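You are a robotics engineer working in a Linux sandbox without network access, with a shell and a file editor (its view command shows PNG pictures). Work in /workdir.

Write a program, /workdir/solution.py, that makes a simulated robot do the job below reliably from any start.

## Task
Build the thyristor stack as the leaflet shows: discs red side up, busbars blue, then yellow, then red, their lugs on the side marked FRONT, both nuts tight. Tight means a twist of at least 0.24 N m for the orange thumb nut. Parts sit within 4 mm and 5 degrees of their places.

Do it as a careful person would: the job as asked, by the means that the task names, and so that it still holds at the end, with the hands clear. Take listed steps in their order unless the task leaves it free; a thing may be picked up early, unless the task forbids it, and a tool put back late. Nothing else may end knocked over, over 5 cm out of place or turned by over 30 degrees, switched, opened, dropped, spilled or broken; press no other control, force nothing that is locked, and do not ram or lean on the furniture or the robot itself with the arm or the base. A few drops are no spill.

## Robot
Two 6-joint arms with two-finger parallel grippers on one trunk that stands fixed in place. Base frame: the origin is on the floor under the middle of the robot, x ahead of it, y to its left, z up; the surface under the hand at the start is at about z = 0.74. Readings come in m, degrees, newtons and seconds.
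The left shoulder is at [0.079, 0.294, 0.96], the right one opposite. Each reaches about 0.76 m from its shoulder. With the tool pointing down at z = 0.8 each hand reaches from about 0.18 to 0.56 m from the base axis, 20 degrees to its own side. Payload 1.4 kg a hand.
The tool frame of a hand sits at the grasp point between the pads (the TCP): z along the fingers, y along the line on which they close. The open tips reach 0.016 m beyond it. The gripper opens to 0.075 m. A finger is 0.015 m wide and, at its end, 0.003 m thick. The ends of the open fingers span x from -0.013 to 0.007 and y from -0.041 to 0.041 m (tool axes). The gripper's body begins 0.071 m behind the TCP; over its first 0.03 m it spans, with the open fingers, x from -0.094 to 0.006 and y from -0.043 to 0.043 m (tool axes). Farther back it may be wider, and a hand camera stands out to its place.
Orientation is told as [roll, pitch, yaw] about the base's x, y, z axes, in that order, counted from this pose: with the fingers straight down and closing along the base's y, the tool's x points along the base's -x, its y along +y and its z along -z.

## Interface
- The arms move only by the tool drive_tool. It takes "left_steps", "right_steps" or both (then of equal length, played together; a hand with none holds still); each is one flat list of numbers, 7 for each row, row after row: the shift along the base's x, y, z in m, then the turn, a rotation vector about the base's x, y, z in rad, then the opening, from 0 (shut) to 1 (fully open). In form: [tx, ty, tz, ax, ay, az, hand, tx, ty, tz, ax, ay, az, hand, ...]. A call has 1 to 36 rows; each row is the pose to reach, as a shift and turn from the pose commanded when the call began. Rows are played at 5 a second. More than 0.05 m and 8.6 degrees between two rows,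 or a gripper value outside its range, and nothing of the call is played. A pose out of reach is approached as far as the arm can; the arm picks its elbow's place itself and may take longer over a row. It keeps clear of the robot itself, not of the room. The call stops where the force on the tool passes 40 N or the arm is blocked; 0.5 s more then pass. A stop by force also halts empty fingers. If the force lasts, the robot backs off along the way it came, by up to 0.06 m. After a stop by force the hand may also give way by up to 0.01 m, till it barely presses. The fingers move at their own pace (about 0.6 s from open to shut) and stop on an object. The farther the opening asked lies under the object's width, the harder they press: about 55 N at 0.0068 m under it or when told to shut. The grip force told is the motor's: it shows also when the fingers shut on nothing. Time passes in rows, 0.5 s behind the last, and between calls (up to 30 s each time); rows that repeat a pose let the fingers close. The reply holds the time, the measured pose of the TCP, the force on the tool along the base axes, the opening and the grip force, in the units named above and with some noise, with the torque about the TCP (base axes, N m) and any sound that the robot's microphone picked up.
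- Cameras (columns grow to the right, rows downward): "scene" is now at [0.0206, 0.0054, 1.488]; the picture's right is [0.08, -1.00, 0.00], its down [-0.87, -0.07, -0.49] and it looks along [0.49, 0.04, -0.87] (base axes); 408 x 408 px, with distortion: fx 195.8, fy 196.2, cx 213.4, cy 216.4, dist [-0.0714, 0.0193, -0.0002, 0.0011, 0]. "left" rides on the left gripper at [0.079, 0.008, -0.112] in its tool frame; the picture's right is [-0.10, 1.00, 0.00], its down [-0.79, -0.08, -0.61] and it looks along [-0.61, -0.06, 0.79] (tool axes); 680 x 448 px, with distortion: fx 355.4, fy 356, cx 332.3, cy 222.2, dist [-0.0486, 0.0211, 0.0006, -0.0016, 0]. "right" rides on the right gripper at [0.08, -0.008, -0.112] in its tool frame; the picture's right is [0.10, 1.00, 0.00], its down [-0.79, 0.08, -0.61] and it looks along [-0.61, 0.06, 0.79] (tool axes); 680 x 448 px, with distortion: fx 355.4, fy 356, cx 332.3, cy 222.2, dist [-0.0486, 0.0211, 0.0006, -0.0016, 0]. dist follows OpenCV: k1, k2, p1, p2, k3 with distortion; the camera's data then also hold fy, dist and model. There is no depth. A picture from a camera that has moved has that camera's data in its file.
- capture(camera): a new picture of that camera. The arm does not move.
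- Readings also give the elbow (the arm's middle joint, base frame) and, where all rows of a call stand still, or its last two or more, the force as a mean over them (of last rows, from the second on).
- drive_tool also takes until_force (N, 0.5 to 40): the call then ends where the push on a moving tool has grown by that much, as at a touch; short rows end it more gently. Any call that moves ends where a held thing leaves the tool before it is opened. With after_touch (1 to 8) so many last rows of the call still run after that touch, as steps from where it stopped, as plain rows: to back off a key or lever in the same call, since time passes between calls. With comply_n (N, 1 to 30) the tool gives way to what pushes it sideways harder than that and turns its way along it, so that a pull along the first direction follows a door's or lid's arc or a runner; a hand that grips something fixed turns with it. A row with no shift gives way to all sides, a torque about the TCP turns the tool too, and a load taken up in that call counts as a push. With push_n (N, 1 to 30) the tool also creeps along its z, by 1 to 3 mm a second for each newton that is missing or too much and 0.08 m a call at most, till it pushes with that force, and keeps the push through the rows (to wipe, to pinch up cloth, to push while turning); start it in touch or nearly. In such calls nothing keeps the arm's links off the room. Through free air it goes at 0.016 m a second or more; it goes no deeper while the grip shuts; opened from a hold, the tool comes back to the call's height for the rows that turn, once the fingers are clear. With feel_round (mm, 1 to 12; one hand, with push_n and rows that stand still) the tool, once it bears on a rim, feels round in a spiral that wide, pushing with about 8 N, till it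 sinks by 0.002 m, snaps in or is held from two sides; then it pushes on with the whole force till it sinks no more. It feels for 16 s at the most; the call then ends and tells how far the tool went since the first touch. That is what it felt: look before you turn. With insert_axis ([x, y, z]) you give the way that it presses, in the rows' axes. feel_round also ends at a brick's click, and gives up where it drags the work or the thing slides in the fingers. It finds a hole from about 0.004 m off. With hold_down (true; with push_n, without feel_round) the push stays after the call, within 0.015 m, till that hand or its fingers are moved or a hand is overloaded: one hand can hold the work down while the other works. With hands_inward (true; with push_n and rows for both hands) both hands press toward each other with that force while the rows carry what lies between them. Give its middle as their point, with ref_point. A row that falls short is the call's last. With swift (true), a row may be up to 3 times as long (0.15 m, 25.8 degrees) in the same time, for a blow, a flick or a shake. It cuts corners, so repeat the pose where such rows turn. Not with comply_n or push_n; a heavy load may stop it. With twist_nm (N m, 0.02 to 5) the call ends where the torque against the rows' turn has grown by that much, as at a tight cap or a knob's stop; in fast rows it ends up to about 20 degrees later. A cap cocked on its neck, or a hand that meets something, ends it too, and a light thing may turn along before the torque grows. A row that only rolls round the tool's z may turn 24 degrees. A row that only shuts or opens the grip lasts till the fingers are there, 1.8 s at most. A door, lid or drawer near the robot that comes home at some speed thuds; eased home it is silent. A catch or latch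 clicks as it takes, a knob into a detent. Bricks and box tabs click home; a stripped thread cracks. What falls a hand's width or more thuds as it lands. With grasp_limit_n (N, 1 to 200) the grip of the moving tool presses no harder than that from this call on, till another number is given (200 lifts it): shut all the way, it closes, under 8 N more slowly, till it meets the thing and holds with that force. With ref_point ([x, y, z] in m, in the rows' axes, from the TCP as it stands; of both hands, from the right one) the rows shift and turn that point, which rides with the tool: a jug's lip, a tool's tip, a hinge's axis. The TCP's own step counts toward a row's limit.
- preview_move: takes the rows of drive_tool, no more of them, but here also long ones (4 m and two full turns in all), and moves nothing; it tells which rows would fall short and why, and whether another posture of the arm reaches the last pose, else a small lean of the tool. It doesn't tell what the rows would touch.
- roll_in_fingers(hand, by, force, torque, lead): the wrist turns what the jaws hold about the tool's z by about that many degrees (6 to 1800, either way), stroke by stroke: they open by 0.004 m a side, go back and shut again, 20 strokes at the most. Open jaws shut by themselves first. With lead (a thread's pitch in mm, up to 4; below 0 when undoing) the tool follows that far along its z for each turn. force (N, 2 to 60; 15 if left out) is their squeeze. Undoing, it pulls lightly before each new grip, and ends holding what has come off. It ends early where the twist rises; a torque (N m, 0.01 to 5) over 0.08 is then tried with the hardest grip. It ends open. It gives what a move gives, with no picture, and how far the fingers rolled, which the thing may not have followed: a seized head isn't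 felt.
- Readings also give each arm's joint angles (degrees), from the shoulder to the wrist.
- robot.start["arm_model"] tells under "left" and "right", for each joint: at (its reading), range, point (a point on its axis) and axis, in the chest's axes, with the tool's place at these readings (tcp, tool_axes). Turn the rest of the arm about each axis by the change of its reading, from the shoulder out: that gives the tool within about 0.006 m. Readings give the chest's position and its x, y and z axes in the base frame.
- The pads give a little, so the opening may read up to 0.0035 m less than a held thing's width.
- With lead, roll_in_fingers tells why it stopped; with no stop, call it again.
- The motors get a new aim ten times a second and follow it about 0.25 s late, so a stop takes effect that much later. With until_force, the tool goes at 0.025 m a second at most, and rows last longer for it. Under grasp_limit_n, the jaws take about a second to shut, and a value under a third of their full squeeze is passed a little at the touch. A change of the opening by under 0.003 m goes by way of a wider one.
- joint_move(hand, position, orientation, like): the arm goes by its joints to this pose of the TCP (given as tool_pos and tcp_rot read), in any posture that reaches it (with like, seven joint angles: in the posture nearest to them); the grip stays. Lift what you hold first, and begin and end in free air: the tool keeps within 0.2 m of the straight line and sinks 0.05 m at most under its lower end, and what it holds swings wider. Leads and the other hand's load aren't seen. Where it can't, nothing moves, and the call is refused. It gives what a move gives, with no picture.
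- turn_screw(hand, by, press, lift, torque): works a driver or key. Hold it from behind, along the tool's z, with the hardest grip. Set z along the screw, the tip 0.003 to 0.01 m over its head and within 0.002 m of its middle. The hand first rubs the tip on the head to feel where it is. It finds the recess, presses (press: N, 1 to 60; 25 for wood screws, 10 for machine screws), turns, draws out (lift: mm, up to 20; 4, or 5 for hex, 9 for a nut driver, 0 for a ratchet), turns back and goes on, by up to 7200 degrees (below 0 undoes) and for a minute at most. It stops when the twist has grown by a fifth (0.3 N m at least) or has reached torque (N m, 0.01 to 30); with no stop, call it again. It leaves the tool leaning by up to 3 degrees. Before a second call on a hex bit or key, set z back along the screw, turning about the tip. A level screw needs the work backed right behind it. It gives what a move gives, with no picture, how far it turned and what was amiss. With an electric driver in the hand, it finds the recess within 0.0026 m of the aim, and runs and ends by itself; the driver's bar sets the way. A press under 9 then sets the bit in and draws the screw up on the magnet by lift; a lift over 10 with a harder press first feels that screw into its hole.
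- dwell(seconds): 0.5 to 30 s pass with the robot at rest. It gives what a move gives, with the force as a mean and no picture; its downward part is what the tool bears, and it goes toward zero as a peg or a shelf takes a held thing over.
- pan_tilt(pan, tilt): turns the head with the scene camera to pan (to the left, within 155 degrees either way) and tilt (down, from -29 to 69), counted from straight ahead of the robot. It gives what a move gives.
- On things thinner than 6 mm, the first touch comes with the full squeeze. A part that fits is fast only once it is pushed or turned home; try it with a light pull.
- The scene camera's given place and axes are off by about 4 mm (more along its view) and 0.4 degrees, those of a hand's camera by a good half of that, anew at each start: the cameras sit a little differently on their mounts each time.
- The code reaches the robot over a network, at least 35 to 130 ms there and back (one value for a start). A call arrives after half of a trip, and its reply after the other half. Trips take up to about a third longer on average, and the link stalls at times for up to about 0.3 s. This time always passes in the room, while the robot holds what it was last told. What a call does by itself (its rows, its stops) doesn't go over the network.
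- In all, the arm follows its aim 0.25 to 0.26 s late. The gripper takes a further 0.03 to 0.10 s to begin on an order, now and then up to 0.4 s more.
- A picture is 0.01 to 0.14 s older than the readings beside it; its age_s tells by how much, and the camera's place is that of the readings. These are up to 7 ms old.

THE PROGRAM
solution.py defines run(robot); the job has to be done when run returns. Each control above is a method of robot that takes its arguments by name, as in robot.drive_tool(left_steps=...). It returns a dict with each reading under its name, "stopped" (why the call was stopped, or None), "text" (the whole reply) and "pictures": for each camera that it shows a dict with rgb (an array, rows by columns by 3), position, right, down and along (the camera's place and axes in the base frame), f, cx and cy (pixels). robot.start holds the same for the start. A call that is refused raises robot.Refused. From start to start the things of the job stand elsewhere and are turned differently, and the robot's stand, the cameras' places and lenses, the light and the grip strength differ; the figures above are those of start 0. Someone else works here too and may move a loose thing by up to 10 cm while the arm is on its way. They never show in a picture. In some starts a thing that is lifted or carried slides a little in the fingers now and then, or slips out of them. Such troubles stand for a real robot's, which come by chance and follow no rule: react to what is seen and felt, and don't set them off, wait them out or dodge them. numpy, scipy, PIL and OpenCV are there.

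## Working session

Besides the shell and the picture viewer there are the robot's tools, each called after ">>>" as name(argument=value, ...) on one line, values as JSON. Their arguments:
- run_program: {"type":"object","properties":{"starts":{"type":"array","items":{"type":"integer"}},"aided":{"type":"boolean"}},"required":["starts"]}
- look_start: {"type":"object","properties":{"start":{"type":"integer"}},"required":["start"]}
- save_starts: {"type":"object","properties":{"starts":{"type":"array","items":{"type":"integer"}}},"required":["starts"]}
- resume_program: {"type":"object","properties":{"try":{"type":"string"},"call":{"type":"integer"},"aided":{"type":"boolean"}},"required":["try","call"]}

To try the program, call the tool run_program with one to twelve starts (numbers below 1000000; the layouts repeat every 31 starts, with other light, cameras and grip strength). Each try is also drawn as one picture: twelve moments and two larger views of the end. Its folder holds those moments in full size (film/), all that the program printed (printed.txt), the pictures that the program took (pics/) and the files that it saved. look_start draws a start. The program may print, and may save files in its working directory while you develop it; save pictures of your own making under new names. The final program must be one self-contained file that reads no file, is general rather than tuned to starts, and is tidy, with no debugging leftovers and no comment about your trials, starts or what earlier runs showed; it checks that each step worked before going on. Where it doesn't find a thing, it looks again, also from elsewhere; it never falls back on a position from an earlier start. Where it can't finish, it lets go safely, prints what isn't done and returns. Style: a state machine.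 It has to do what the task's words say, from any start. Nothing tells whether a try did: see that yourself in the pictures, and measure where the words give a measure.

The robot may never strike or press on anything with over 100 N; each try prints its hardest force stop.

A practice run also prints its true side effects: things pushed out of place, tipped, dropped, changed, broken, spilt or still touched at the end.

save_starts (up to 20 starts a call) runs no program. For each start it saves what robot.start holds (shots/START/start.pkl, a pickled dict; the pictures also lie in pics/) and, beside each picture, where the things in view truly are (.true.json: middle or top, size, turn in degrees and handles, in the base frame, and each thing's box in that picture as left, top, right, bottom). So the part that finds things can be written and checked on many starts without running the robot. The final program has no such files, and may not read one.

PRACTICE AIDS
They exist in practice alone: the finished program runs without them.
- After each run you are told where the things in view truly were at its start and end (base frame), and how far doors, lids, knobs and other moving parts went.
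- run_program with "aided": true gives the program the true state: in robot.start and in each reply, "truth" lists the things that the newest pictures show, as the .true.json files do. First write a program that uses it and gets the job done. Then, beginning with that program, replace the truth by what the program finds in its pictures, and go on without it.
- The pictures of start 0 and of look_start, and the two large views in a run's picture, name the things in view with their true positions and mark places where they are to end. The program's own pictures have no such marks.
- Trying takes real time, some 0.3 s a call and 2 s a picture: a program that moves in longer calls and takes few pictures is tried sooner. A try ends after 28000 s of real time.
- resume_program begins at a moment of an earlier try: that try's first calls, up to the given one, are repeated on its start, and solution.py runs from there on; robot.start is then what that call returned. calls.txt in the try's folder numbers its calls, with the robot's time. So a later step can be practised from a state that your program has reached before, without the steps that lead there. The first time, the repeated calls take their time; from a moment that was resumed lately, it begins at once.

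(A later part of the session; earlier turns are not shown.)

```bash
cd /workdir; cat src/a_geometry.py src/b_shapes.py
```

```text
from collections import namedtuple
from contextlib import suppress
from functools import cached_property

import cv2
import numpy as np
from scipy import ndimage
from scipy.sparse.csgraph import dijkstra
from scipy.spatial import ConvexHull, cKDTree
from scipy.spatial.transform import Rotation

MM, DEG = 1e-3, np.pi / 180
EX, EY, EZ = np.eye(3)
TABLE = 0.74


class Trouble(Exception):
    """A step did not work out."""


# ---------------------------------------------------------------- rigid motions

def shift(x=0.0, y=0.0, z=0.0):
    x, y, z = np.broadcast_arrays(x, y, z)
    T = np.tile(np.eye(4), x.shape + (1, 1))
    T[..., :3, 3] = np.stack([x, y, z], -1)
    return T


def turn(axis, angle):
    """Turn about the x (0), y (1) or z (2) axis."""
    i, j = (axis + 1) % 3, (axis + 2) % 3
    T = np.tile(np.eye(4), np.shape(angle) + (1, 1))
    T[..., i, i] = T[..., j, j] = np.cos(angle)
    T[..., j, i] = np.sin(angle)
    T[..., i, j] = -np.sin(angle)
    return T


def inv(T):
    out = T.copy()
    out[..., :3, :3] = T[..., :3, :3].swapaxes(-1, -2)
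    out[..., :3, 3:] = -out[..., :3, :3] @ T[..., :3, 3:]
    return out


def carry(T, points):
    return points @ T[..., :3, :3].swapaxes(-1, -2) + T[..., None, :3, 3]


def nudge(x):
    """The motion of a shift and a rotation vector."""
    x = np.asarray(x, float)
    T = shift(x[..., 0], x[..., 1], x[..., 2])
    T[..., :3, :3] = Rotation.from_rotvec(x[..., 3:]).as_matrix()
    return T


def step_between(A, B):
    """Shift and rotation vector from A to B, in the axes that both are given in."""
    spin = Rotation.from_matrix(B[..., :3, :3] @ A[..., :3, :3].swapaxes(-1, -2))
    return np.concatenate([B[..., :3, 3] - A[..., :3, 3], spin.as_rotvec()], -1)


def stepped(A, step):
    T = nudge(step)
    T[..., :3, :3] = T[..., :3, :3] @ A[..., :3, :3]
    T[..., :3, 3] += A[..., :3, 3]
    return T


def between(A, B, count):
    return stepped(A, np.linspace(0, 1, count + 1)[1:, None] * step_between(A, B))


def adjoint(T):
    R, p = T[:3, :3], T[:3, 3]
    return np.block([[R, np.cross(p, R.T).T], [np.zeros((3, 3)), R]])


def norm(v):
    return np.linalg.norm(v, axis=-1)


def yaw_of(T):
    return np.arctan2(T[..., 1, 0], T[..., 0, 0])


def wrap(angle, period=2 * np.pi):
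    return (angle + period / 2) % period - period / 2


def grid(*axes):
    """All combinations of the given values, as one flat array for each axis."""
    return [a.ravel() for a in np.meshgrid(*axes, indexing='ij')]


def spread(xy, z, tilt, yaw):
    """Standard deviations of a pose, from mm and degrees."""
    return np.array([xy * MM, xy * MM, z * MM, tilt * DEG, tilt * DEG, yaw * DEG])


DOWN = turn(1, np.pi)


def tool_axes(heading, lean, roll=0.0):
    """The tool pointing down, leant forward along its heading, rolled about its fingers."""
    return turn(2, heading) @ turn(1, -np.asarray(lean)) @ turn(2, roll) @ DOWN


# ---------------------------------------------------------------- convex solids

FACES = 14


def solid(corners):
    """Half-spaces (normal, offset) of the hull of some points, padded to one length."""
    planes = np.unique(ConvexHull(corners).equations.round(7), axis=0) * [1, 1, 1, -1]
    return planes[np.arange(FACES) % len(planes)]


def box_corners(low, high):
    return np.stack(grid(*zip(low, high)), 1).astype(float)


def moved_solids(T, solids):
    normals = solids[..., :3] @ T[:3, :3].T
    return np.concatenate([normals, solids[..., 3:] + normals @ T[:3, 3:]], -1)


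def hidden(eye, points, solids):
    """Which points lie behind one of the solids."""
    if not len(solids) or not len(points):
        return np.zeros(len(points), bool)
    rays = points - eye
    slope = (rays @ solids[..., :3].reshape(-1, 3).T).reshape(len(rays), -1, FACES)
    t = (solids[..., 3] - solids[..., :3] @ eye - 0.3 * MM) / (slope + 1e-12)
    enter = np.where(slope < 0, t, 0).max(2)
    leave = np.where(slope < 0, 9, t).min(2)
    return (enter < np.minimum(leave, 1 - MM / norm(rays)[:, None])).any(1)


def box_distance(points, low, high):
    out = np.maximum(low - points, points - high)
    return norm(np.maximum(out, 0)) + np.minimum(out.max(-1), 0)


class Field:
    """Distance to a union of convex hulls, looked up in a grid."""

    def __init__(self, hulls, cell, pad=0.036):
        corners = np.vstack(hulls)
        self.cell, self.low = cell, corners.min(0) - pad
        self.size = np.ceil((corners.max(0) + pad - self.low) / cell).astype(int) + 1
        x, y, z = np.ix_(*[self.low[k] + cell * np.arange(self.size[k]) for k in range(3)])
        free = np.ones(self.size, bool)
        for hull in hulls:
            free &= np.any([a * x + b * y + c * z > d + cell / 2
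                            for a, b, c, d in ConvexHull(hull).equations * [1, 1, 1, -1]], 0)
        distance = ndimage.distance_transform_edt(free) - ndimage.distance_transform_edt(~free)
        self.values = (distance * cell).astype(np.float32)

    def __call__(self, points):
        index = np.clip(((points - self.low) / self.cell + 0.5).astype(np.int32), 0, self.size - 1)
        return self.values[index[..., 0], index[..., 1], index[..., 2]]


# ---------------------------------------------------------------- the parts, drawn in mm

ROD_X, ROD_TOP = 42 * MM, 188 * MM
HOLES = np.array([[-ROD_X, 0, 0], [ROD_X, 0, 0]])
CLUMP = 15 * MM
PAD = np.array([[1, 0, 13]]) * MM
TIP = np.array([[-5, 0, 16], [6, 0, 16]]) * MM
LEANS = (0, 10, 20, 28, 35, 40, 44, 48, 52, 56)

# Two shades of each colour against the mat: the logarithms of red to green, of blue to green and of the brightness.
COLOURS = {'mat': [(0.0, 0.0, 0.1), (0.07, 0.0, -0.6)], 'black': [(0.3, 0.08, -0.2), (0.28, 0.11, -1.3)],
           'grey': [(0.3, 0.07, 0.3), (0.33, 0.04, 0.9)], 'slate': [(0.0, 0.26, 0.0), (0.03, 0.27, -0.8)],
           'blue': [(-0.1, 0.62, -0.3), (-0.4, 0.72, -0.8)], 'yellow': [(0.52, -1.0, 0.0), (0.52, -1.7, -0.6)],
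           'red': [(1.0, -0.1, -0.3), (1.55, -0.1, -0.7)], 'orange': [(0.76, -0.6, 0.15), (0.88, -1.05, -0.2)],
           'copper': [(0.72, -0.33, 0.5), (0.83, -0.42, -0.2)], 'brown': [(0.55, -0.05, -0.2), (0.7, -0.17, -0.6)],
           'brass': [(0.38, -0.45, 0.15), (0.35, -0.6, -0.4)], 'wood': [(0.52, -0.26, 0.45), (0.57, -0.31, 0.0)]}
MAT, BLACK = 0, 1


def around(count):
    a = (np.arange(count) + 0.5) * 2 * np.pi / count
    return np.c_[np.cos(a), np.sin(a), 0 * a]


def spaced(low, high, gap):
    return np.linspace(low, high, int(np.ceil((high - low) / gap)) + 1)


class Shape:
    """Edges and coloured spots to see a thing by; hulls and skin points to keep clear of it."""

    def __init__(self, name, height, symmetry, weight):
        self.name, self.height, self.symmetry, self.weight = name, height * MM, symmetry, weight
        self.edges, self.drums, self.spots, self.hulls, self.skin, self.grips = [], [], [], [], [], []
        self.slabs, self.pinches, self.rests = [], [], [(np.eye(4), spread(50, 0.2, 0.15, 40))]

    def edge(self, point, along, first, second, dark, outline_only):
        self.edges.append(np.r_[np.multiply(point, MM), along, first, second, dark, outline_only])

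    def line(self, a, b, face, out, count):
        for point in np.linspace(a, b, count + 2)[1:-1]:
            self.edge(point, np.subtract(b, a) / norm(np.subtract(b, a)), face, out, 0 * EZ, False)

    def circle(self, x, z, radius, up, out, count, outline_only=False, dark=0):
        for e in around(count):
            self.edge([x, 0, z] + radius * e, np.cross(EZ, e), up * EZ, out * e, dark * e, outline_only)

    def box(self, low, high, counts=(0, 0, 0), outline_only=False):
        ends, axes = np.array([low, high], float), np.eye(3)
        self.hulls.append(box_corners(low, high) * MM)
        points = np.stack(grid(*[spaced(a, b, 5) for a, b in zip(low, high)]), 1)
        self.skin.append(points[(points[:, None] == ends).any((1, 2))] * MM)
        for k, count in enumerate(counts):
            i, j = (k + 1) % 3, (k + 2) % 3
            for a, b, t in zip(*grid([0, 1], [0, 1], (np.arange(count) + 0.5) / max(count, 1))):
                point = np.zeros(3)
                point[[i, j, k]] = ends[a, i], ends[b, j], low[k] + t * (high[k] - low[k])
                self.edge(point, axes[k], axes[i] * (2 * a - 1), axes[j] * (2 * b - 1), 0 * EZ, outline_only)

    def drum(self, x, radius, low, high, sides=0, dark=0):
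        rims = [[x, 0, z] + radius * around(12) for z in (low, high)]
        self.hulls.append(np.vstack(rims) * MM)
        self.skin += [([x, 0, z] + radius * around(int(radius * 1.3) + 2)) * MM for z in spaced(low, high, 5)]
        self.skin += [([x, 0, high] + r * around(int(r) + 1)) * MM for r in spaced(0, radius, 6)]
        for t in (np.arange(sides) + 0.5) / max(sides, 1):
            self.drums.append([x * MM, 0, (low + t * (high - low)) * MM, radius * MM, dark])

    def ring(self, z):
        for radius, out in ((19.4, 1), (17.0, -1)):
            self.circle(0, z + 3, radius, 1, out, 18, True, -out)
            self.circle(0, z, radius, -1, out, 18, True, -out)
        self.skin.append((18.5 * around(24) + [0, 0, z + 3]) * MM)

    def holes(self, low, high, radius, dark):
        for x in (-42, 42):
            self.circle(x, high, radius, 1, -1, 10, not dark, -dark)
            self.circle(x, low, radius, -1, -1, 10, not dark, -dark)

    def paint(self, colour, points, normal=EZ):
        points = np.stack(grid(*points), 1) if isinstance(points, tuple) else points
        self.spots.append(np.c_[points * MM, np.broadcast_to(normal, points.shape),
                                np.full(len(points), list(COLOURS).index(colour))])

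    def grip(self, width, x, y, low, heading, leans, cost=0.0):
        """Ways to pinch the thing on the upright line through (x, y), with the fingertips down to a height."""
        for lean in leans:
            T = tool_axes(heading * DEG, lean * DEG)
            T[:3, 3] = np.array([x, y, 0]) * MM - carry(T, PAD)[0]
            T[2, 3] = low * MM - carry(T, TIP)[:, 2].min() + T[2, 3]
            self.grips.append((T, width * MM, cost + abs(lean) / 40))

    def pinch(self, width, point, axis):
        """Ways to pinch the thing, however it lies, along one of its axes through a point; the deepest first."""
        along = (turn(2, np.pi / 2), np.eye(4), turn(0, np.pi / 2))[axis]
        depths, pitches = grid([8 * MM, 4 * MM, 0], np.arange(0, 360, 6) * DEG)
        T = shift(*np.multiply(point, MM)) @ along @ turn(1, pitches) @ shift(*(np.outer(depths, EZ) - PAD).T)
        self.pinches.append((T, width * MM, 1 - depths / depths.max()))

    def tumbles(self, safe_tilt, *rolls):
        """After a fall it may lie askew on something, or rolled about its x axis. From a safe tilt it falls upright."""
        self.safe_tilt = safe_tilt * DEG
        for T in turn(0, np.array((0,) + rolls) * DEG):
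            self.rests.append((shift(z=6 * MM - carry(T, np.vstack(self.hulls))[:, 2].min()) @ T, spread(50, 9, 14, 40)))

    def finish(self):
        count = int(round(2 * np.pi / (self.symmetry or 10 * DEG)))
        self.twins = turn(2, np.arange(count) * 2 * np.pi / count)
        self.edges, self.drums = np.array(self.edges), np.array(self.drums).reshape(-1, 5)
        self.spots, self.corners = np.vstack(self.spots), np.vstack(self.hulls)
        self.solids = np.array([solid(hull) for hull in self.hulls])
        self.middle = (self.corners.min(0) + self.corners.max(0)) / 2
        self.radius = norm(self.corners - self.middle).max()
        return self

    @cached_property
    def field(self):
        return Field(self.hulls, 1.5 * MM)

    @cached_property
    def clumps(self):
        skin = np.vstack(self.skin)
        cells = np.unique(np.floor((skin - self.middle) / CLUMP + 0.5), axis=0, return_inverse=True)[1].ravel()
        clumps = [skin[cells == k] for k in range(cells.max() + 1)]
        return np.array([clump[np.linspace(0, len(clump) - 1, 16).round().astype(int)] for clump in clumps])

    def outline(self, eye):
        """Edge points that face an eye: their places, their directions and their darker sides."""
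        E = self.edges
        view = eye - E[:, :3]
        view /= norm(view)[:, None]
        a, b = (view * E[:, 6:9]).sum(1), (view * E[:, 9:12]).sum(1)
        sharp = np.where(E[:, 12:15].any(1), a > 0.15, (a > 0) | (b > 0))
        found = [E[np.where(E[:, 15] > 0, (a > 0) ^ (b > 0), sharp)][:, [0, 1, 2, 3, 4, 5, 12, 13, 14]]]
        centre, radius, dark = self.drums[:, :3], self.drums[:, 3:4], self.drums[:, 4:]
        toward = (eye - centre) * [1, 1, 0]
        cosine = np.minimum(radius / norm(toward)[:, None], 0.99)
        toward /= norm(toward)[:, None]
        for side in (1, -1):
            out = toward * cosine + side * np.cross(EZ, toward) * np.sqrt(1 - cosine ** 2)
            found.append(np.c_[centre + radius * out, 0 * out + EZ, out * dark])
        return np.vstack(found)


def mat_shape(half, viewers):
    """The mat on the bench. A side that none of the viewers stands before may have a wall."""
    s = Shape('mat', 0, 2 * np.pi, 0.0)
    s.hulls.append(box_corners(np.r_[-half, -0.04], np.r_[half, -0.01]))
    s.paint('mat', ([0], [0], [0]))
    for k, angle in enumerate(np.arange(4) * np.pi / 2):
        side, out, along = turn(2, angle), half[k % 2], half[1 - k % 2]
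        if (viewers @ side[:3, 0]).max() > out:
            s.line(*carry(side, np.array([[out, -along, 0], [out, along, 0]])) / MM, EZ, side[:3, 0], 40)
        else:
            s.slabs.append((side, np.array([out, -1.5, -1]), np.array([2, 1.5, 2])))
    return s.finish()


def leaflet_shape():
    s = Shape('leaflet', 265, 2 * np.pi, 0.0)
    face = shift(y=-96.5 * MM) @ turn(0, -20 * DEG)

    def on_face(across, up):
        return carry(face, np.stack(grid(across, [0], up), 1) * MM) / MM

    s.hulls.append(np.vstack([on_face([-210, 210], [0, 282]), [[-210, 96.5, 0], [210, 96.5, 0]]]) * MM)
    s.slabs.append((face, np.array([-0.21, 0, 0]), np.array([0.21, 0.1, 0.285])))
    s.line(*on_face([-210, 210], [0]), -face[:3, 1], -EZ, 30)
    for x in (-210, 210):
        s.line(*on_face([x], [0, 282]), -face[:3, 1], np.sign(x) * EX, 16)
    s.paint('grey', np.vstack([on_face(spaced(-200, 200, 20), [8, 60]), on_face([-202, 202], spaced(20, 120, 20))]))
    s.paint('mat', np.vstack([np.stack(grid(spaced(-200, 200, 20), [-106], [0]), 1),
                              np.stack(grid([-222, 222], spaced(-100, -60, 10), [0]), 1)]))
    return s.finish()


def foot_shape():
    s = Shape('foot', 15.5, np.pi, 12.0)
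    s.box((-65, -37.5, 0), (65, 37.5, 15.5), (12, 7, 1))
    s.ring(15.5)
    for x in (-42, 42):
        s.drum(x, 5.1, 15.5, 162, sides=20, dark=-1)
        s.drum(x, 3.8, 165, 187, sides=4)
        s.circle(x, 15.5, 5.1, -1, 1, 10, True, -1)
    s.paint('slate', (spaced(-59, 59, 17), [-31, -22, 22, 31], [15.5]))
    return s.finish()


def rest_shape():
    s = Shape('busbar rest', 10, np.pi, 1.0)
    for x in (-43, 43):
        s.box((x - 11, -125, 0), (x + 11, 125, 10), (3, 20, 0))
        s.paint('wood', ([x - 5, x + 5], spaced(-121, 121, 16), [10]))
        s.paint('mat', ([x - 5, x + 5], [-145, -137, 137, 145], [0]))
    for y in (-60, 60):
        s.box((-32, y - 6, 0), (32, y + 6, 4), (6, 0, 0), True)
        s.paint('wood', (spaced(-24, 24, 12), [y], [4]))
    return s.finish()


def block_shape():
    s = Shape('cooling block', 22, np.pi, 2.5)
    s.box((-55, -28, 0), (55, 28, 22), (12, 7, 0))
    s.ring(22)
    s.holes(0, 22, 6.5, 1)
    s.paint('grey', (spaced(-50, 50, 20), [-23, 23], [22]))
    s.paint('grey', ([-50, -28, 0, 28, 50], [-10, 10], [22]))
    s.paint('grey', (spaced(-50, 50, 20), [-23, -11, 11, 23], [0]), -EZ)
    for x in (-48, -42, -34, -24, -12, 0, 15, 30):
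        s.grip(56, x, 0, 4, 0, (-20, -10) + LEANS, abs(x) / 15)
    for side in (-1, 1):
        s.paint('grey', (spaced(-50, 50, 25), [28 * side], [2, 20]), side * EY)
        s.paint('grey', ([55 * side], [-10, 10], [6, 16]), side * EX)
        s.pinch(22, (34, 16 * side, 11), 2)
    for x in (0, 38):
        s.pinch(56, (x, 0, 11), 1)
    s.tumbles(60, 180, 90)
    return s.finish()


def insulator_shape():
    s = Shape('insulator', 18, 0, 0.4)
    s.drum(0, 20.9, 4.3, 13.5, sides=3)
    s.drum(0, 15.5, 0, 18)
    for up, body, boss in ((1, 13.5, 18), (-1, 4.3, 0)):
        s.circle(0, body, 20.8, up, 1, 24, up < 0)
        s.circle(0, boss, 15.5, up, 1, 20, up < 0)
        s.paint('brown', np.vstack([18 * around(10) + body * EZ, 8 * around(5) + boss * EZ]), up * EZ)
    s.paint('brown', 21 * around(10) + 9 * EZ, around(10))
    s.grip(42, 0, 0, 2.5, 0, (-20, -12) + LEANS[:-1])
    s.grip(42, 0, 0, 6, 0, (56, 61, 63))
    s.pinch(42, (0, 0, 9), 1)
    s.tumbles(65, 45, 90)
    return s.finish()


def disc_shape():
    s = Shape('disc', 20, 0, 1.2)
    s.drum(0, 23.5, 6, 16, sides=3)
    s.drum(0, 25, 4, 6)
    s.drum(0, 15.5, 0, 20)
    s.circle(0, 16, 23.4, 1, 1, 24)
    s.circle(0, 4, 25, -1, 1, 24, True)
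    s.paint('red', 20.5 * around(14) + 16 * EZ)
    for up, boss in ((1, 20), (-1, 0)):
        s.circle(0, boss, 15.5, up, 1, 20, up < 0)
        s.paint('grey', 9 * around(7) + boss * EZ, up * EZ)
    s.paint('grey', 20.5 * around(14) + 4 * EZ, -EZ)
    s.paint('grey', 23.5 * around(10) + 11 * EZ, around(10))
    s.grip(50, 0, 0, 2.5, 0, (-20, -12) + LEANS + (60, 63, 66, 69))
    s.pinch(50, (0, 0, 6), 1)
    s.tumbles(65, 180, 45, 95, 135)
    return s.finish()


def busbar_shape(colour, x):
    s = Shape(colour + ' busbar', 3, 2 * np.pi, 1.0)
    s.rests = [(shift(z=7 * MM), spread(50, 5, 7, 40))]
    s.box((-53.7, -14.4, 0), (53.7, 14.4, 3), (12, 4, 0), True)
    s.box((x - 9, -50, 0), (x + 9, -14.4, 3), (0, 4, 0), True)
    s.box((x - 9, -50, 0), (x + 9, -46.5, 24), (4, 0, 4), True)
    s.holes(0, 3, 7.1, 0)
    for z, up in ((3, EZ), (0, -EZ)):
        s.paint(colour, ([x - 5, x + 5], [-42, -36], [z]), up)
        s.paint('copper', (spaced(-49, 49, 14), [-10, 10], [z]), up)
        s.paint('copper', ([x], [-20, -26], [z]), up)
    for y, out in ((-50, -EY), (-46.5, EY)):
        s.paint(colour, ([x - 5, x + 5], [y], [6, 15]), out)
    for heading in (90, -90):
        s.grip(18, x, -48, 3, heading, LEANS)
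    for heading in (0, 180):
        s.grip(3.5, x, -48.2, 7, heading, LEANS[:7], 1)
    s.pinch(18, (x, -48, 11), 0)
    for end in (-44, 44):
        s.pinch(29, (end, 0, 1.5), 1)
    s.tumbles(76, -161, 90, -60)
    return s.finish()


def bar_shape():
    s = Shape('clamp bar', 10, np.pi, 2.5)
    s.box((-58, -15, 0), (58, 15, 10), (12, 4, 1))
    s.holes(0, 10, 4.5, 1)
    for z, up in ((10, EZ), (0, -EZ)):
        s.paint('brass', (spaced(-53, 53, 12), [-10, 10], [z]), up)
    for side in (-1, 1):
        s.paint('brass', (spaced(-50, 50, 25), [15 * side], [5]), side * EY)
    for x in (-50, -35, -20, 0, 20):
        s.grip(30, x, 0, 1.5, 0, (-20, -10) + LEANS, abs(x) / 15)
    s.pinch(30, (25, 0, 5), 1)
    s.pinch(10, (20, 0, 5), 2)
    s.tumbles(62, 90)
    return s.finish()


def nut_shape():
    s = Shape('thumb nut', 20, 0, 0.2)
    s.drum(0, 15.7, 6, 20, sides=4)
    s.drum(0, 8, 0, 6)
    s.circle(0, 20, 15.6, 1, 1, 24, True)
    s.circle(0, 6, 15.6, -1, 1, 24, True)
    s.circle(0, 20, 4.1, 1, -1, 8, False, -1)
    for z, up in ((20, EZ), (6, -EZ)):
        s.paint('orange', 12 * around(10) + z * EZ, up)
    s.paint('orange', 15 * around(10) + 13 * EZ, around(10))
    s.grip(31, 0, 0, 5, 0, LEANS)
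    s.grip(31, 0, 0, 7, 0, (56, 60, 64))
    s.pinch(31, (0, 0, 13), 1)
    s.tumbles(28, 180, 38, 90)
    return s.finish()


# ---------------------------------------------------------------- the gripper, drawn in mm

FULL_OPENING = 0.075
FINGER_OUTLINE = np.array([[9.0, 16.6, -41.1], [7.2, 7.0, -13.5], [6.3, 2.7, 15.4], [5.0, 0.4, 15.9],
                           [-6.1, -0.1, 14.1], [-31.6, 0.6, -17.1]]) * MM
CAMERA_MIDDLE = np.array([0.087, 0, -0.122])


def slices(*rows):
    """A piece of a finger from its cuts: (z, far x, near x, thickness)."""
    return np.vstack([box_corners((far, 0, z), (near, thick, z)) for z, far, near, thick in rows]) * MM


class Gripper:
    FINGER = [slices((16, -5, 6, 3), (-12, -30, 7, 7)), slices((-12, -30, 7, 7), (-38, -60, 8, 17)),
              slices((-38, -60, 8, 17), (-51, -95, 8, 19), (-58, -95, 8, 21), (-72, -95, 8, 25))]

    def __init__(self, side):
        camera = shift(*CAMERA_MIDDLE + 0.008 * side * EY) @ turn(2, 5.8 * side * DEG) @ turn(1, -38 * DEG)
        self.body = [box_corners((-94, -44, -101), (6, 44, -70)) * MM,
                     np.vstack([[-44, 0, z] + 33 * around(12) for z in (-101, -190)]) * MM,
                     carry(camera, box_corners((-13.5,) * 3, (13.5,) * 3) * MM),
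                     carry(camera, box_corners((-5,) * 3, (5,) * 3) * MM)]
        self.body[3] = np.vstack([self.body[3], box_corners((-20, -5, -133), (-20, 5, -117)) * MM])
        self.finger_field, self.body_field = Field(self.FINGER, MM), Field(self.body, 2 * MM)
        self.finger_solids = np.array([solid(hull) for hull in self.FINGER])
        self.body_solids = np.array([solid(hull) for hull in self.body])

    def distance(self, points, opening, tips):
        """Distance of points from the gripper, with a discount on what lies at the fingertips."""
        folded = np.stack([points[..., 0], abs(points[..., 1]) - opening / 2, points[..., 2]], -1)
        discount = tips * np.clip(points[..., 2] / TIP[0, 2], 0, 1)
        return np.minimum(self.finger_field(folded) + discount, self.body_field(points))

    def corners(self, opening):
        finger = np.unique(np.vstack(self.FINGER), axis=0) + opening / 2 * EY
        return np.vstack([finger, finger * [1, -1, 1]]), np.vstack(self.body[:3])

    def solids(self, opening, own_eye):
        finger = moved_solids(shift(y=opening / 2), self.finger_solids)
        out = np.concatenate([finger, finger * [1, -1, 1, 1], self.body_solids[:2 if own_eye else 4]])
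        return out + [0, 0, 0, (1.5 if own_eye else 4) * MM]
```

```bash
cd /workdir; cat src/c_belief.py src/d_vision.py
```

```text
# ---------------------------------------------------------------- what the robot believes

class Belief:
    """One Kalman filter over the errors of the arms, the cameras and all things."""

    def __init__(self):
        self.frames, self.cov = [], np.zeros((0, 0))

    def add(self, frame, sigma):
        frame.slot = slice(len(self.cov), len(self.cov) + len(sigma))
        self.frames.append(frame)
        self.cov = np.pad(self.cov, (0, len(sigma)))
        self.loosen(frame, sigma)

    def loosen(self, frame, sigma):
        self.cov[frame.slot, frame.slot] += np.diag(sigma ** 2) if sigma.ndim == 1 else sigma @ sigma.T

    def put(self, frame, T, sigma, parent=None):
        """Forget where a frame was: it is now at T in its parent."""
        frame.T, frame.parent = nudge(step_between(np.eye(4), T)), parent
        self.cov[frame.slot] = self.cov[:, frame.slot] = 0
        self.loosen(frame, sigma)

    def link(self, frame, other=None):
        """How the errors move a frame against another, in the frame's own axes."""
        J = frame.jacobian(len(self.cov))
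        if other is not None:
            J = J - other.jacobian(len(self.cov))
        return adjoint(inv(frame.world())) @ J

    def doubt(self, frame, other=None):
        H = self.link(frame, other)
        return H @ self.cov @ H.T

    def learn(self, frame, other, weight, pull, floor):
        """Take in a sighting, given as the normal equations of the frame's relative pose."""
        soften = np.linalg.inv(np.eye(6) + weight * floor ** 2)
        weight, pull = soften @ weight, soften @ pull
        H = self.link(frame, other)
        cross = self.cov @ H.T
        gain = cross @ np.linalg.inv(np.eye(6) + weight @ H @ cross)
        self.cov -= gain @ weight @ cross.T
        self.cov = (self.cov + self.cov.T) / 2
        change = gain @ pull
        for each in self.frames:
            each.correct(change[each.slot])


class Frame:
    """An uncertain pose in a parent frame, or in the room."""

    def __init__(self, belief, T, sigma, parent=None):
        self.T, self.parent = T, parent
        belief.add(self, sigma)

    def world(self):
        return self.T if self.parent is None else self.parent.world() @ self.T

    def jacobian(self, size):
        J = np.zeros((6, size)) if self.parent is None else self.parent.jacobian(size)
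        J[:, self.slot] = adjoint(self.world())
        return J

    def correct(self, change):
        self.T = self.T @ nudge(change)


SHOULDER_OUT, UPPER_ARM, FOREARM, WRIST_LINK = 0.02, 0.264, 0.2522, 0.074
FOREARM_RISE = 13.76 * DEG
WRIST_TO_TCP = shift(0.1663, 0, -0.0441) @ turn(1, np.pi / 2)
JOINT_AXES = [2, 1, 1, 1, 2, 0]
JOINT_LOW = np.array([-140, -88, 0, -88, -88, -118]) * DEG
JOINT_HIGH = np.array([140, 118, 161, 88, 88, 118]) * DEG


def chain(q):
    """Frames of the six joints and the tool for yaw, shoulder, bend, pitch, side and roll."""
    links = [shift(), shift(SHOULDER_OUT), shift(z=UPPER_ARM) @ turn(1, -np.pi / 2),
             shift(FOREARM) @ turn(1, FOREARM_RISE), shift(WRIST_LINK), shift()]
    frames = [np.eye(4)]
    for k, link in enumerate(links):
        frames.append(frames[-1] @ link @ turn(JOINT_AXES[k], q[..., k]))
    return np.stack(frames[1:] + [frames[-1] @ WRIST_TO_TCP], -3)


def unchain(T):
    """Joint angles for a tool pose, elbow up. Out of reach, the bend is zero."""
    W = T @ inv(WRIST_TO_TCP)
    yaw = np.arctan2(W[..., 1, 3], W[..., 0, 3])
    M = turn(2, -yaw) @ W
    pitch = wrap(np.arctan2(-M[..., 2, 0], M[..., 0, 0]) - np.pi / 2) + np.pi / 2
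    out = M[..., 0, 3] - SHOULDER_OUT - WRIST_LINK * np.cos(pitch)
    up = M[..., 2, 3] + WRIST_LINK * np.sin(pitch)
    cosine = (out ** 2 + up ** 2 - UPPER_ARM ** 2 - FOREARM ** 2) / (2 * UPPER_ARM * FOREARM)
    bend = np.arccos(np.clip(cosine, -1, 1))
    rise = np.arctan2(up, out) + np.arctan2(FOREARM * np.sin(bend), UPPER_ARM + FOREARM * np.cos(bend))
    return np.stack([yaw, np.pi / 2 - rise, bend, pitch + rise - bend - FOREARM_RISE,
                     np.arcsin(np.clip(M[..., 1, 0], -1, 1)), np.arctan2(-M[..., 1, 2], M[..., 1, 1])], -1)


def joint_lines(frames):
    axes = np.stack([frames[..., k, :3, axis] for k, axis in enumerate(JOINT_AXES)], -2)
    return frames[..., :6, :3, 3], axes


def weight_torque(frames, point, first=6):
    """Torque of one newton of weight at a point on each joint before it."""
    places, axes = joint_lines(frames)
    return -np.cross(axes, point[..., None, :] - places)[..., 2] * (np.arange(6) < first)


class Hand:
    """Where a tool truly is: the joints have offsets, give under load and have some play."""

    OFFSET = np.array([1.5, 2, 2, 3, 3, 3]) * DEG
    GIVE = np.array([0, 0.06, 0.1, 0.5, 0.5, 0.5]) * DEG
    PLAY = np.array([0.06, 0.05, 0.06, 0.12, 0.12, 0.15]) * DEG

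    def __init__(self, belief, place):
        self.belief, self.place = belief, place
        self.base = Frame(belief, place, spread(2, 2, 0.3, 0.3))
        self.error, self.q, self.load = np.zeros(18), np.zeros(6), 0.0
        belief.add(self, np.r_[self.OFFSET, self.GIVE, self.PLAY])

    def torque(self, q):
        F = chain(q)
        return (weight_torque(F, F[..., 2, :3, 3], 2) * 13 + weight_torque(F, F[..., 3, :3, 3], 3) * 10
                + weight_torque(F, carry(F[..., 6, :, :], np.array([[-0.044, 0, -0.11]]))[..., 0, :]) * 9
                + weight_torque(F, F[..., 6, :3, 3]) * self.load)

    def offset(self, q):
        return self.error[:6] + self.error[6:12] * self.torque(q) + self.error[12:]

    def frames(self, q):
        return self.base.T @ chain(q + self.offset(q))

    def world(self):
        return self.frames(self.q)[6]

    def joints(self, T, margin=3 * DEG, bend=14 * DEG):
        """Joint readings that bring the tool to T, and whether the arm can take them."""
        true = unchain(inv(self.base.T) @ T)
        q = true - self.offset(true - self.offset(true))
        ok = ((q > JOINT_LOW + margin) & (q < JOINT_HIGH - margin)).all(-1)
        return q, ok & (np.minimum(q[..., 2], true[..., 2]) > bend)

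    def read(self, T):
        q = unchain(inv(self.place) @ T)
        keep = np.exp(-abs(q - self.q) / (3 * DEG) - 0.02)
        self.q = q
        self.error[12:] *= keep
        cov, play = self.belief.cov, slice(self.slot.stop - 6, self.slot.stop)
        cov[play] *= keep[:, None]
        cov[:, play] *= keep
        cov[play, play] += np.diag((1 - keep ** 2) * self.PLAY ** 2)

    def jacobian(self, size):
        J = self.base.jacobian(size)
        places, axes = joint_lines(self.frames(self.q))
        screws = np.vstack([np.cross(places, axes).T, axes.T])
        J[:, self.slot] = np.hstack([screws, screws * self.torque(self.q), screws])
        return J

    def correct(self, change):
        self.error += change


# ---------------------------------------------------------------- pictures

def camera_pose(picture):
    u, _, vt = np.linalg.svd(np.c_[picture['right'], picture['down'], picture['along']])
    T = shift(*picture['position'])
    T[:3, :3] = u @ vt
    return T


def sample(image, uv):
    flat = uv.reshape(-1, uv.shape[-2], 2).astype(np.float32)
    values = np.concatenate([cv2.remap(image, part, None, cv2.INTER_LINEAR, borderMode=cv2.BORDER_REPLICATE)
                             for part in np.array_split(flat, len(flat) // 30000 + 1)])
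    return values.reshape(uv.shape[:-1] + image.shape[2:])


class Picture:
    def __init__(self, data):
        self.rgb = np.asarray(data['rgb'], np.float32)
        self.size = np.array(self.rgb.shape[1::-1])
        self.focal = np.array([data['f'], data.get('fy', data['f'])])
        self.centre = np.array([data['cx'], data['cy']])
        self.lens = np.array(data.get('dist', np.zeros(5)), float)
        self.smooth = cv2.GaussianBlur(self.rgb, (0, 0), 0.7)
        level = np.median(self.smooth, (0, 1)) + 15
        image = self.smooth * (90 / np.sqrt(level * level.mean())).astype(np.float32)
        self.gx, self.gy = cv2.Scharr(image, -1, 1, 0) / 32, cv2.Scharr(image, -1, 0, 1) / 32
        xx, yy, xy = (cv2.GaussianBlur((a * b).sum(2), (0, 0), 1.5)
                      for a, b in ((self.gx, self.gx), (self.gy, self.gy), (self.gx, self.gy)))
        self.grain = np.dstack([xx - yy, 2 * xy]) / (xx + yy + 6)[..., None]

    def project(self, points):
        """Pixels of points that are given in the camera's axes."""
        depth = np.maximum(points[..., 2], 1e-3)
        x, y = points[..., 0] / depth, points[..., 1] / depth
        r = np.minimum(x * x + y * y, 2.5)
        k1, k2, p1, p2 = self.lens[:4]
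        g = 1 + k1 * r + k2 * r * r
        return np.stack([x * g + 2 * p1 * x * y + p2 * (r + 2 * x * x),
                         y * g + p1 * (r + 2 * y * y) + 2 * p2 * x * y], -1) * self.focal + self.centre

    def onto(self, eye, pixels, height):
        """Where the rays of some pixels come down to a height; far off where they never do."""
        rays = np.c_[(pixels - self.centre) / self.focal, np.ones(len(pixels))]
        for _ in range(4):
            rays[:, :2] += (pixels - self.project(rays)) / self.focal
        rays = rays @ eye[:3, :3].T
        return eye[:3, 3] + rays * ((height - eye[2, 3]) / np.minimum(rays[:, 2], -1e-3))[:, None]

    @cached_property
    def labels(self):
        """The colour of each pixel. The mat is the common tint that is greener than another common one."""
        logs = np.log(self.smooth + 4)
        tints = np.dstack([logs[..., 0] - logs[..., 1], logs[..., 2] - logs[..., 1], logs.mean(2)]).reshape(-1, 3)
        counts, bins, _ = np.histogram2d(*tints[::5, :2].T, 200, [[-2, 2]] * 2)
        counts = ndimage.gaussian_filter(counts, 1.5)
        peak = np.unravel_index((counts * np.roll(counts, (-15, -4), (0, 1))).argmax(), counts.shape)
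        mat = tints[norm(tints[:, :2] - bins[list(peak)] - 0.01) < 0.08]
        tints = (tints - np.r_[np.median(mat[:, :2], 0), np.percentile(mat[:, 2], 60)]) * [1, 1, 0.2]
        shades = np.vstack([np.linspace(*ends, 3) for ends in COLOURS.values()]) * [1, 1, 0.2]
        return (((shades ** 2).sum(1) - 2 * tints @ shades.T).argmin(1) // 3).reshape(self.rgb.shape[:2])

    def labels_without(self, hulls):
        """The labels, with some colours blacked out over each of some hulls that are given in the camera's axes."""
        labels = self.labels.copy()
        for hull, colours in hulls:
            points = np.linspace(hull[:, None], hull, 9).reshape(-1, 3)
            points = points[points[:, 2] > 0.02]
            if len(points):
                outline = cv2.convexHull(self.project(points).round().astype(np.int32))
                covered = cv2.fillConvexPoly(np.zeros(labels.shape, np.uint8), outline, 1) > 0
                labels[covered] = np.where(np.isin(labels[covered], colours), BLACK, labels[covered])
        return labels

    def likeness(self, shape, T, labels):
        """How well the colours fit a shape at each of the poses T. Black may hide anything."""
        points, colours = carry(T, shape.spots[:, :3]), shape.spots[:, 6]
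        facing = (shape.spots[:, 3:6] @ T[:, :3, :3].swapaxes(1, 2) * points).sum(2) < -0.15 * norm(points)
        u, v = np.clip(self.project(points).round().astype(int) + 1, 0, self.size + 1).transpose(2, 0, 1)
        seen = np.pad(labels, 1, constant_values=BLACK)[v, u]
        match = ((seen == colours) + 0.45 * (seen == BLACK)) * facing
        kinds = colours[:, None] == np.unique(colours)
        weights = np.sqrt(facing @ kinds.astype(float)) + 1e-6
        return (match @ kinds / weights).sum(1) / weights.sum(1)

    def candidates(self, shape, rest, sigma, eye, labels, allowed, averted=np.pi):
        """The likeness and the pose of the best few places for a thing that rests about so over the bench.

        Its corners must lie at allowed points, and its front must not be averted from the eye by more than an angle.
        """
        random, count = np.random.default_rng(0), 2500
        base = box_corners(shape.corners.min(0), shape.corners.max(0))[::2]
        spots = shape.spots[shape.spots[:, 3:6] @ rest[2, :3] > 0.2]
        pixels = np.argwhere(labels[::2, ::2] == spots[0, 6])[:, ::-1] * 2
        pixels = pixels[allowed(self.onto(eye, pixels, TABLE + carry(rest, spots[:, :3])[:, 2].mean()))]
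        if len(pixels) < 6:
            return []
        T = turn(2, random.uniform(-np.pi, np.pi, count)) @ shift(z=TABLE) @ rest
        marks = carry(T, random.choice(spots[spots[:, 6] == spots[0, 6]], (count, 1))[..., :3])[:, 0]
        T[:, :3, 3] += self.onto(eye, random.choice(pixels, count), marks[:, 2]) - marks
        stride = np.where(sigma * [0, 0, 1, 1, 1, 0] > 0, sigma / 4, spread(5 + 40 * shape.radius, 0, 0, 8))
        for scale, keep in ((1.5, 24), (1, 16), (0.5, 8), (0.25, 6), (0, 3)):
            scores = self.likeness(shape, inv(eye) @ T, labels) - ~allowed(carry(T, base)).all(1)
            scores -= abs(wrap(np.arctan2(*(eye - T)[:, 1::-1, 3].T) + np.pi / 2 - yaw_of(T))) > averted
            marks, best = carry(T, HOLES if shape.symmetry else np.outer([0, shape.height], EZ)), []
            while len(best) < keep and scores.max() > -1:
                best.append((scores.max(), T[scores.argmax()]))
                scores[norm(marks - marks[scores.argmax()]).mean(1) < 10 * MM] = -1
            steps = random.normal(size=(600, 6)) * stride * scale
            steps[:len(best)] = 0
            T = stepped(np.array([pose for _, pose in best])[np.arange(600) % len(best)], steps)
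        return best

    def shows(self, points, blockers):
        uv = self.project(points)
        ok = (uv > 3).all(1) & (uv < self.size - 4).all(1) & (points[:, 2] > 0.03)
        ok[ok] = ~hidden(np.zeros(3), points[ok], blockers)
        return ok

    def across(self, points, along, dark):
        """Pixels of edge points, the normals of the edges there, and which way is darker."""
        uv = self.project(points)
        tangent = self.project(points + 1e-4 * along) - uv
        normal = tangent[..., ::-1] * [-1, 1] / (norm(tangent)[..., None] + 1e-12)
        return uv, normal, np.sign(((self.project(points + 1e-4 * dark) - uv) * normal).sum(-1))

    def edge_offsets(self, uv, normal, darker, span):
        """How far along each normal the likeliest edge lies, and whether there is one."""
        steps = np.arange(-span, span + 0.01, 0.5)
        line = uv[:, None] + steps[:, None] * normal[:, None]
        gx, gy = sample(self.gx, line), sample(self.gy, line)
        nx, ny = normal[:, 0, None, None], normal[:, 1, None, None]
        slope = gx * nx + gy * ny
        strength = norm(slope)
        peak = np.zeros(strength.shape, bool)
        peak[:, 1:-1] = (strength[:, 1:-1] >= strength[:, :-2]) & (strength[:, 1:-1] > strength[:, 2:])
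        peak &= (norm(gy * nx - gx * ny) < 0.6 * strength) & (strength > 2) & (darker[:, None] * slope.sum(2) <= 0)
        score = peak * np.sqrt(np.minimum(strength, 14)) * np.exp(-(steps / span) ** 2)
        rows, best = np.arange(len(uv)), score.argmax(1)
        found, best = score[rows, best] > 0, np.clip(best, 1, len(steps) - 2)
        a, b, c = (strength[rows, best + k] for k in (-1, 0, 1))
        return found * (steps[best] + 0.25 * (a - c) / np.minimum(a - 2 * b + c, -1e-6)), found

    def facing_edges(self, shape, T, blockers):
        edges = shape.outline(inv(T)[:3, 3])
        return edges[self.shows(carry(T, edges[:, :3]), np.concatenate([blockers, moved_solids(T, shape.solids)]))]

    def sweep(self, shape, T, doubt, blockers, keep=4):
        """The poses near T whose edges best follow the grain of the picture."""
        edges = self.facing_edges(shape, T, blockers)
        if len(edges) < 8:
            return [T]
        edges, random = edges[::len(edges) // 60 + 1], np.random.default_rng(0)
        values, axes = np.linalg.eigh(doubt)
        best = np.zeros((1, 6))
        for scale, count in ((1.1, 2000), (0.3, 800), (0.15, 400)):
            x = best[np.arange(count) % len(best)]
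            x[len(best):] += scale * (random.normal(size=(count - len(best), 6)) * np.sqrt(abs(values))) @ axes.T
            poses = T @ nudge(x)
            uv = self.project(carry(poses, edges[:, :3]))
            t = self.project(carry(poses, edges[:, :3] + 1e-4 * edges[:, 3:6])) - uv
            twice = np.stack([t[..., 1] ** 2 - t[..., 0] ** 2, -2 * t[..., 0] * t[..., 1]], -1)
            score = (sample(self.grain, uv) * twice / (norm(twice)[..., None] + 1e-12)).sum(2).mean(1)
            chosen = []
            while len(chosen) < 12 and score.max() > -1:
                chosen.append(score.argmax())
                score[norm(uv[:, ::6] - uv[chosen[-1], ::6]).mean(1) < 3] = -1
            best = x[chosen]
        return list(T @ nudge(best[:keep]))


class Fit:
    """A shape laid onto the edges of a picture, starting from a guess."""

    def __init__(self, picture, shape, expected, doubt, blockers, guess=None, spans=(5, 4, 3, 2.5, 2)):
        self.share, self.count, self.surprise, self.T = 0.0, 0, np.inf, expected
        prior = np.linalg.inv(doubt + np.diag(spread(0.1, 0.1, 0.1, 0.1) ** 2))
        x = np.zeros(6) if guess is None else step_between(np.eye(4), inv(expected) @ guess)
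        for round_, span in enumerate(spans):
            T = expected @ nudge(x)
            if round_ % 2 == 0:
                edges = picture.facing_edges(shape, T, blockers)
            if len(edges) < 8:
                return
            points, R = carry(T, edges[:, :3]), T[:3, :3]
            uv, normal, darker = picture.across(points, edges[:, 3:6] @ R.T, edges[:, 6:] @ R.T)
            offset, found = picture.edge_offsets(uv, normal, darker, span)
            slope = ((picture.project(points + 1e-5 * R.T[:, None]) - uv) * normal).sum(2).T / 1e-5
            J, dx = np.c_[slope, np.cross(edges[:, :3], slope)], np.zeros(6)
            for scale in (0.6, 0.45, 0.35, 0.35):
                w = found / (1 + ((offset - J @ dx) / (scale * span)) ** 2) ** 2 / 0.6 ** 2
                self.weight = (J.T * w) @ J
                self.pull = self.weight @ x + (J.T * w) @ offset
                dx = np.linalg.solve(self.weight + prior, self.pull) - x
            x = x + dx
        self.matched = found & (abs(offset - J @ dx) < 1)
        self.T, self.edges, self.surprise = expected @ nudge(x), edges, x @ prior @ x
        self.share, self.count = self.matched.mean(), len(edges)


def best_fit(picture, shape, expected, doubt, blockers, guess=None):
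    """Fit from the expected pose; sweep for better beginnings when that is not clearly right."""
    fits = [Fit(picture, shape, expected, doubt, blockers, guess)]
    blur = np.sqrt(np.trace(doubt[:3, :3])) * picture.focal[0] / norm(expected[:3, 3])
    if blur > 5 or (blur > 2.5 and fits[0].share < 0.7):
        starts = picture.sweep(shape, expected if guess is None else guess, doubt, blockers)
        fits += [Fit(picture, shape, expected, doubt, blockers, start) for start in starts]
    return max(fits, key=lambda fit: fit.share * np.sqrt(fit.count) - 0.02 * min(fit.surprise, 100))


class Fingers:
    """The outline of the open fingers, as their own camera sees it."""

    solids = np.zeros((0, FACES, 4))

    def __init__(self, opening):
        rows = []
        for a, b, count in zip(FINGER_OUTLINE, FINGER_OUTLINE[1:], (8, 10, 2, 5, 12)):
            inward = np.array([-0.004, 0.003, -0.008]) - (a + b) / 2
            for t in np.arange(1, count + 1) / (count + 1):
                rows.append(np.r_[a + t * (b - a) + opening / 2 * EY, (b - a) / norm(b - a), inward / norm(inward)])
        self.rows = np.vstack([rows, np.array(rows) * np.tile([1, -1, 1], 3)])

    def outline(self, eye):
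        return self.rows
```

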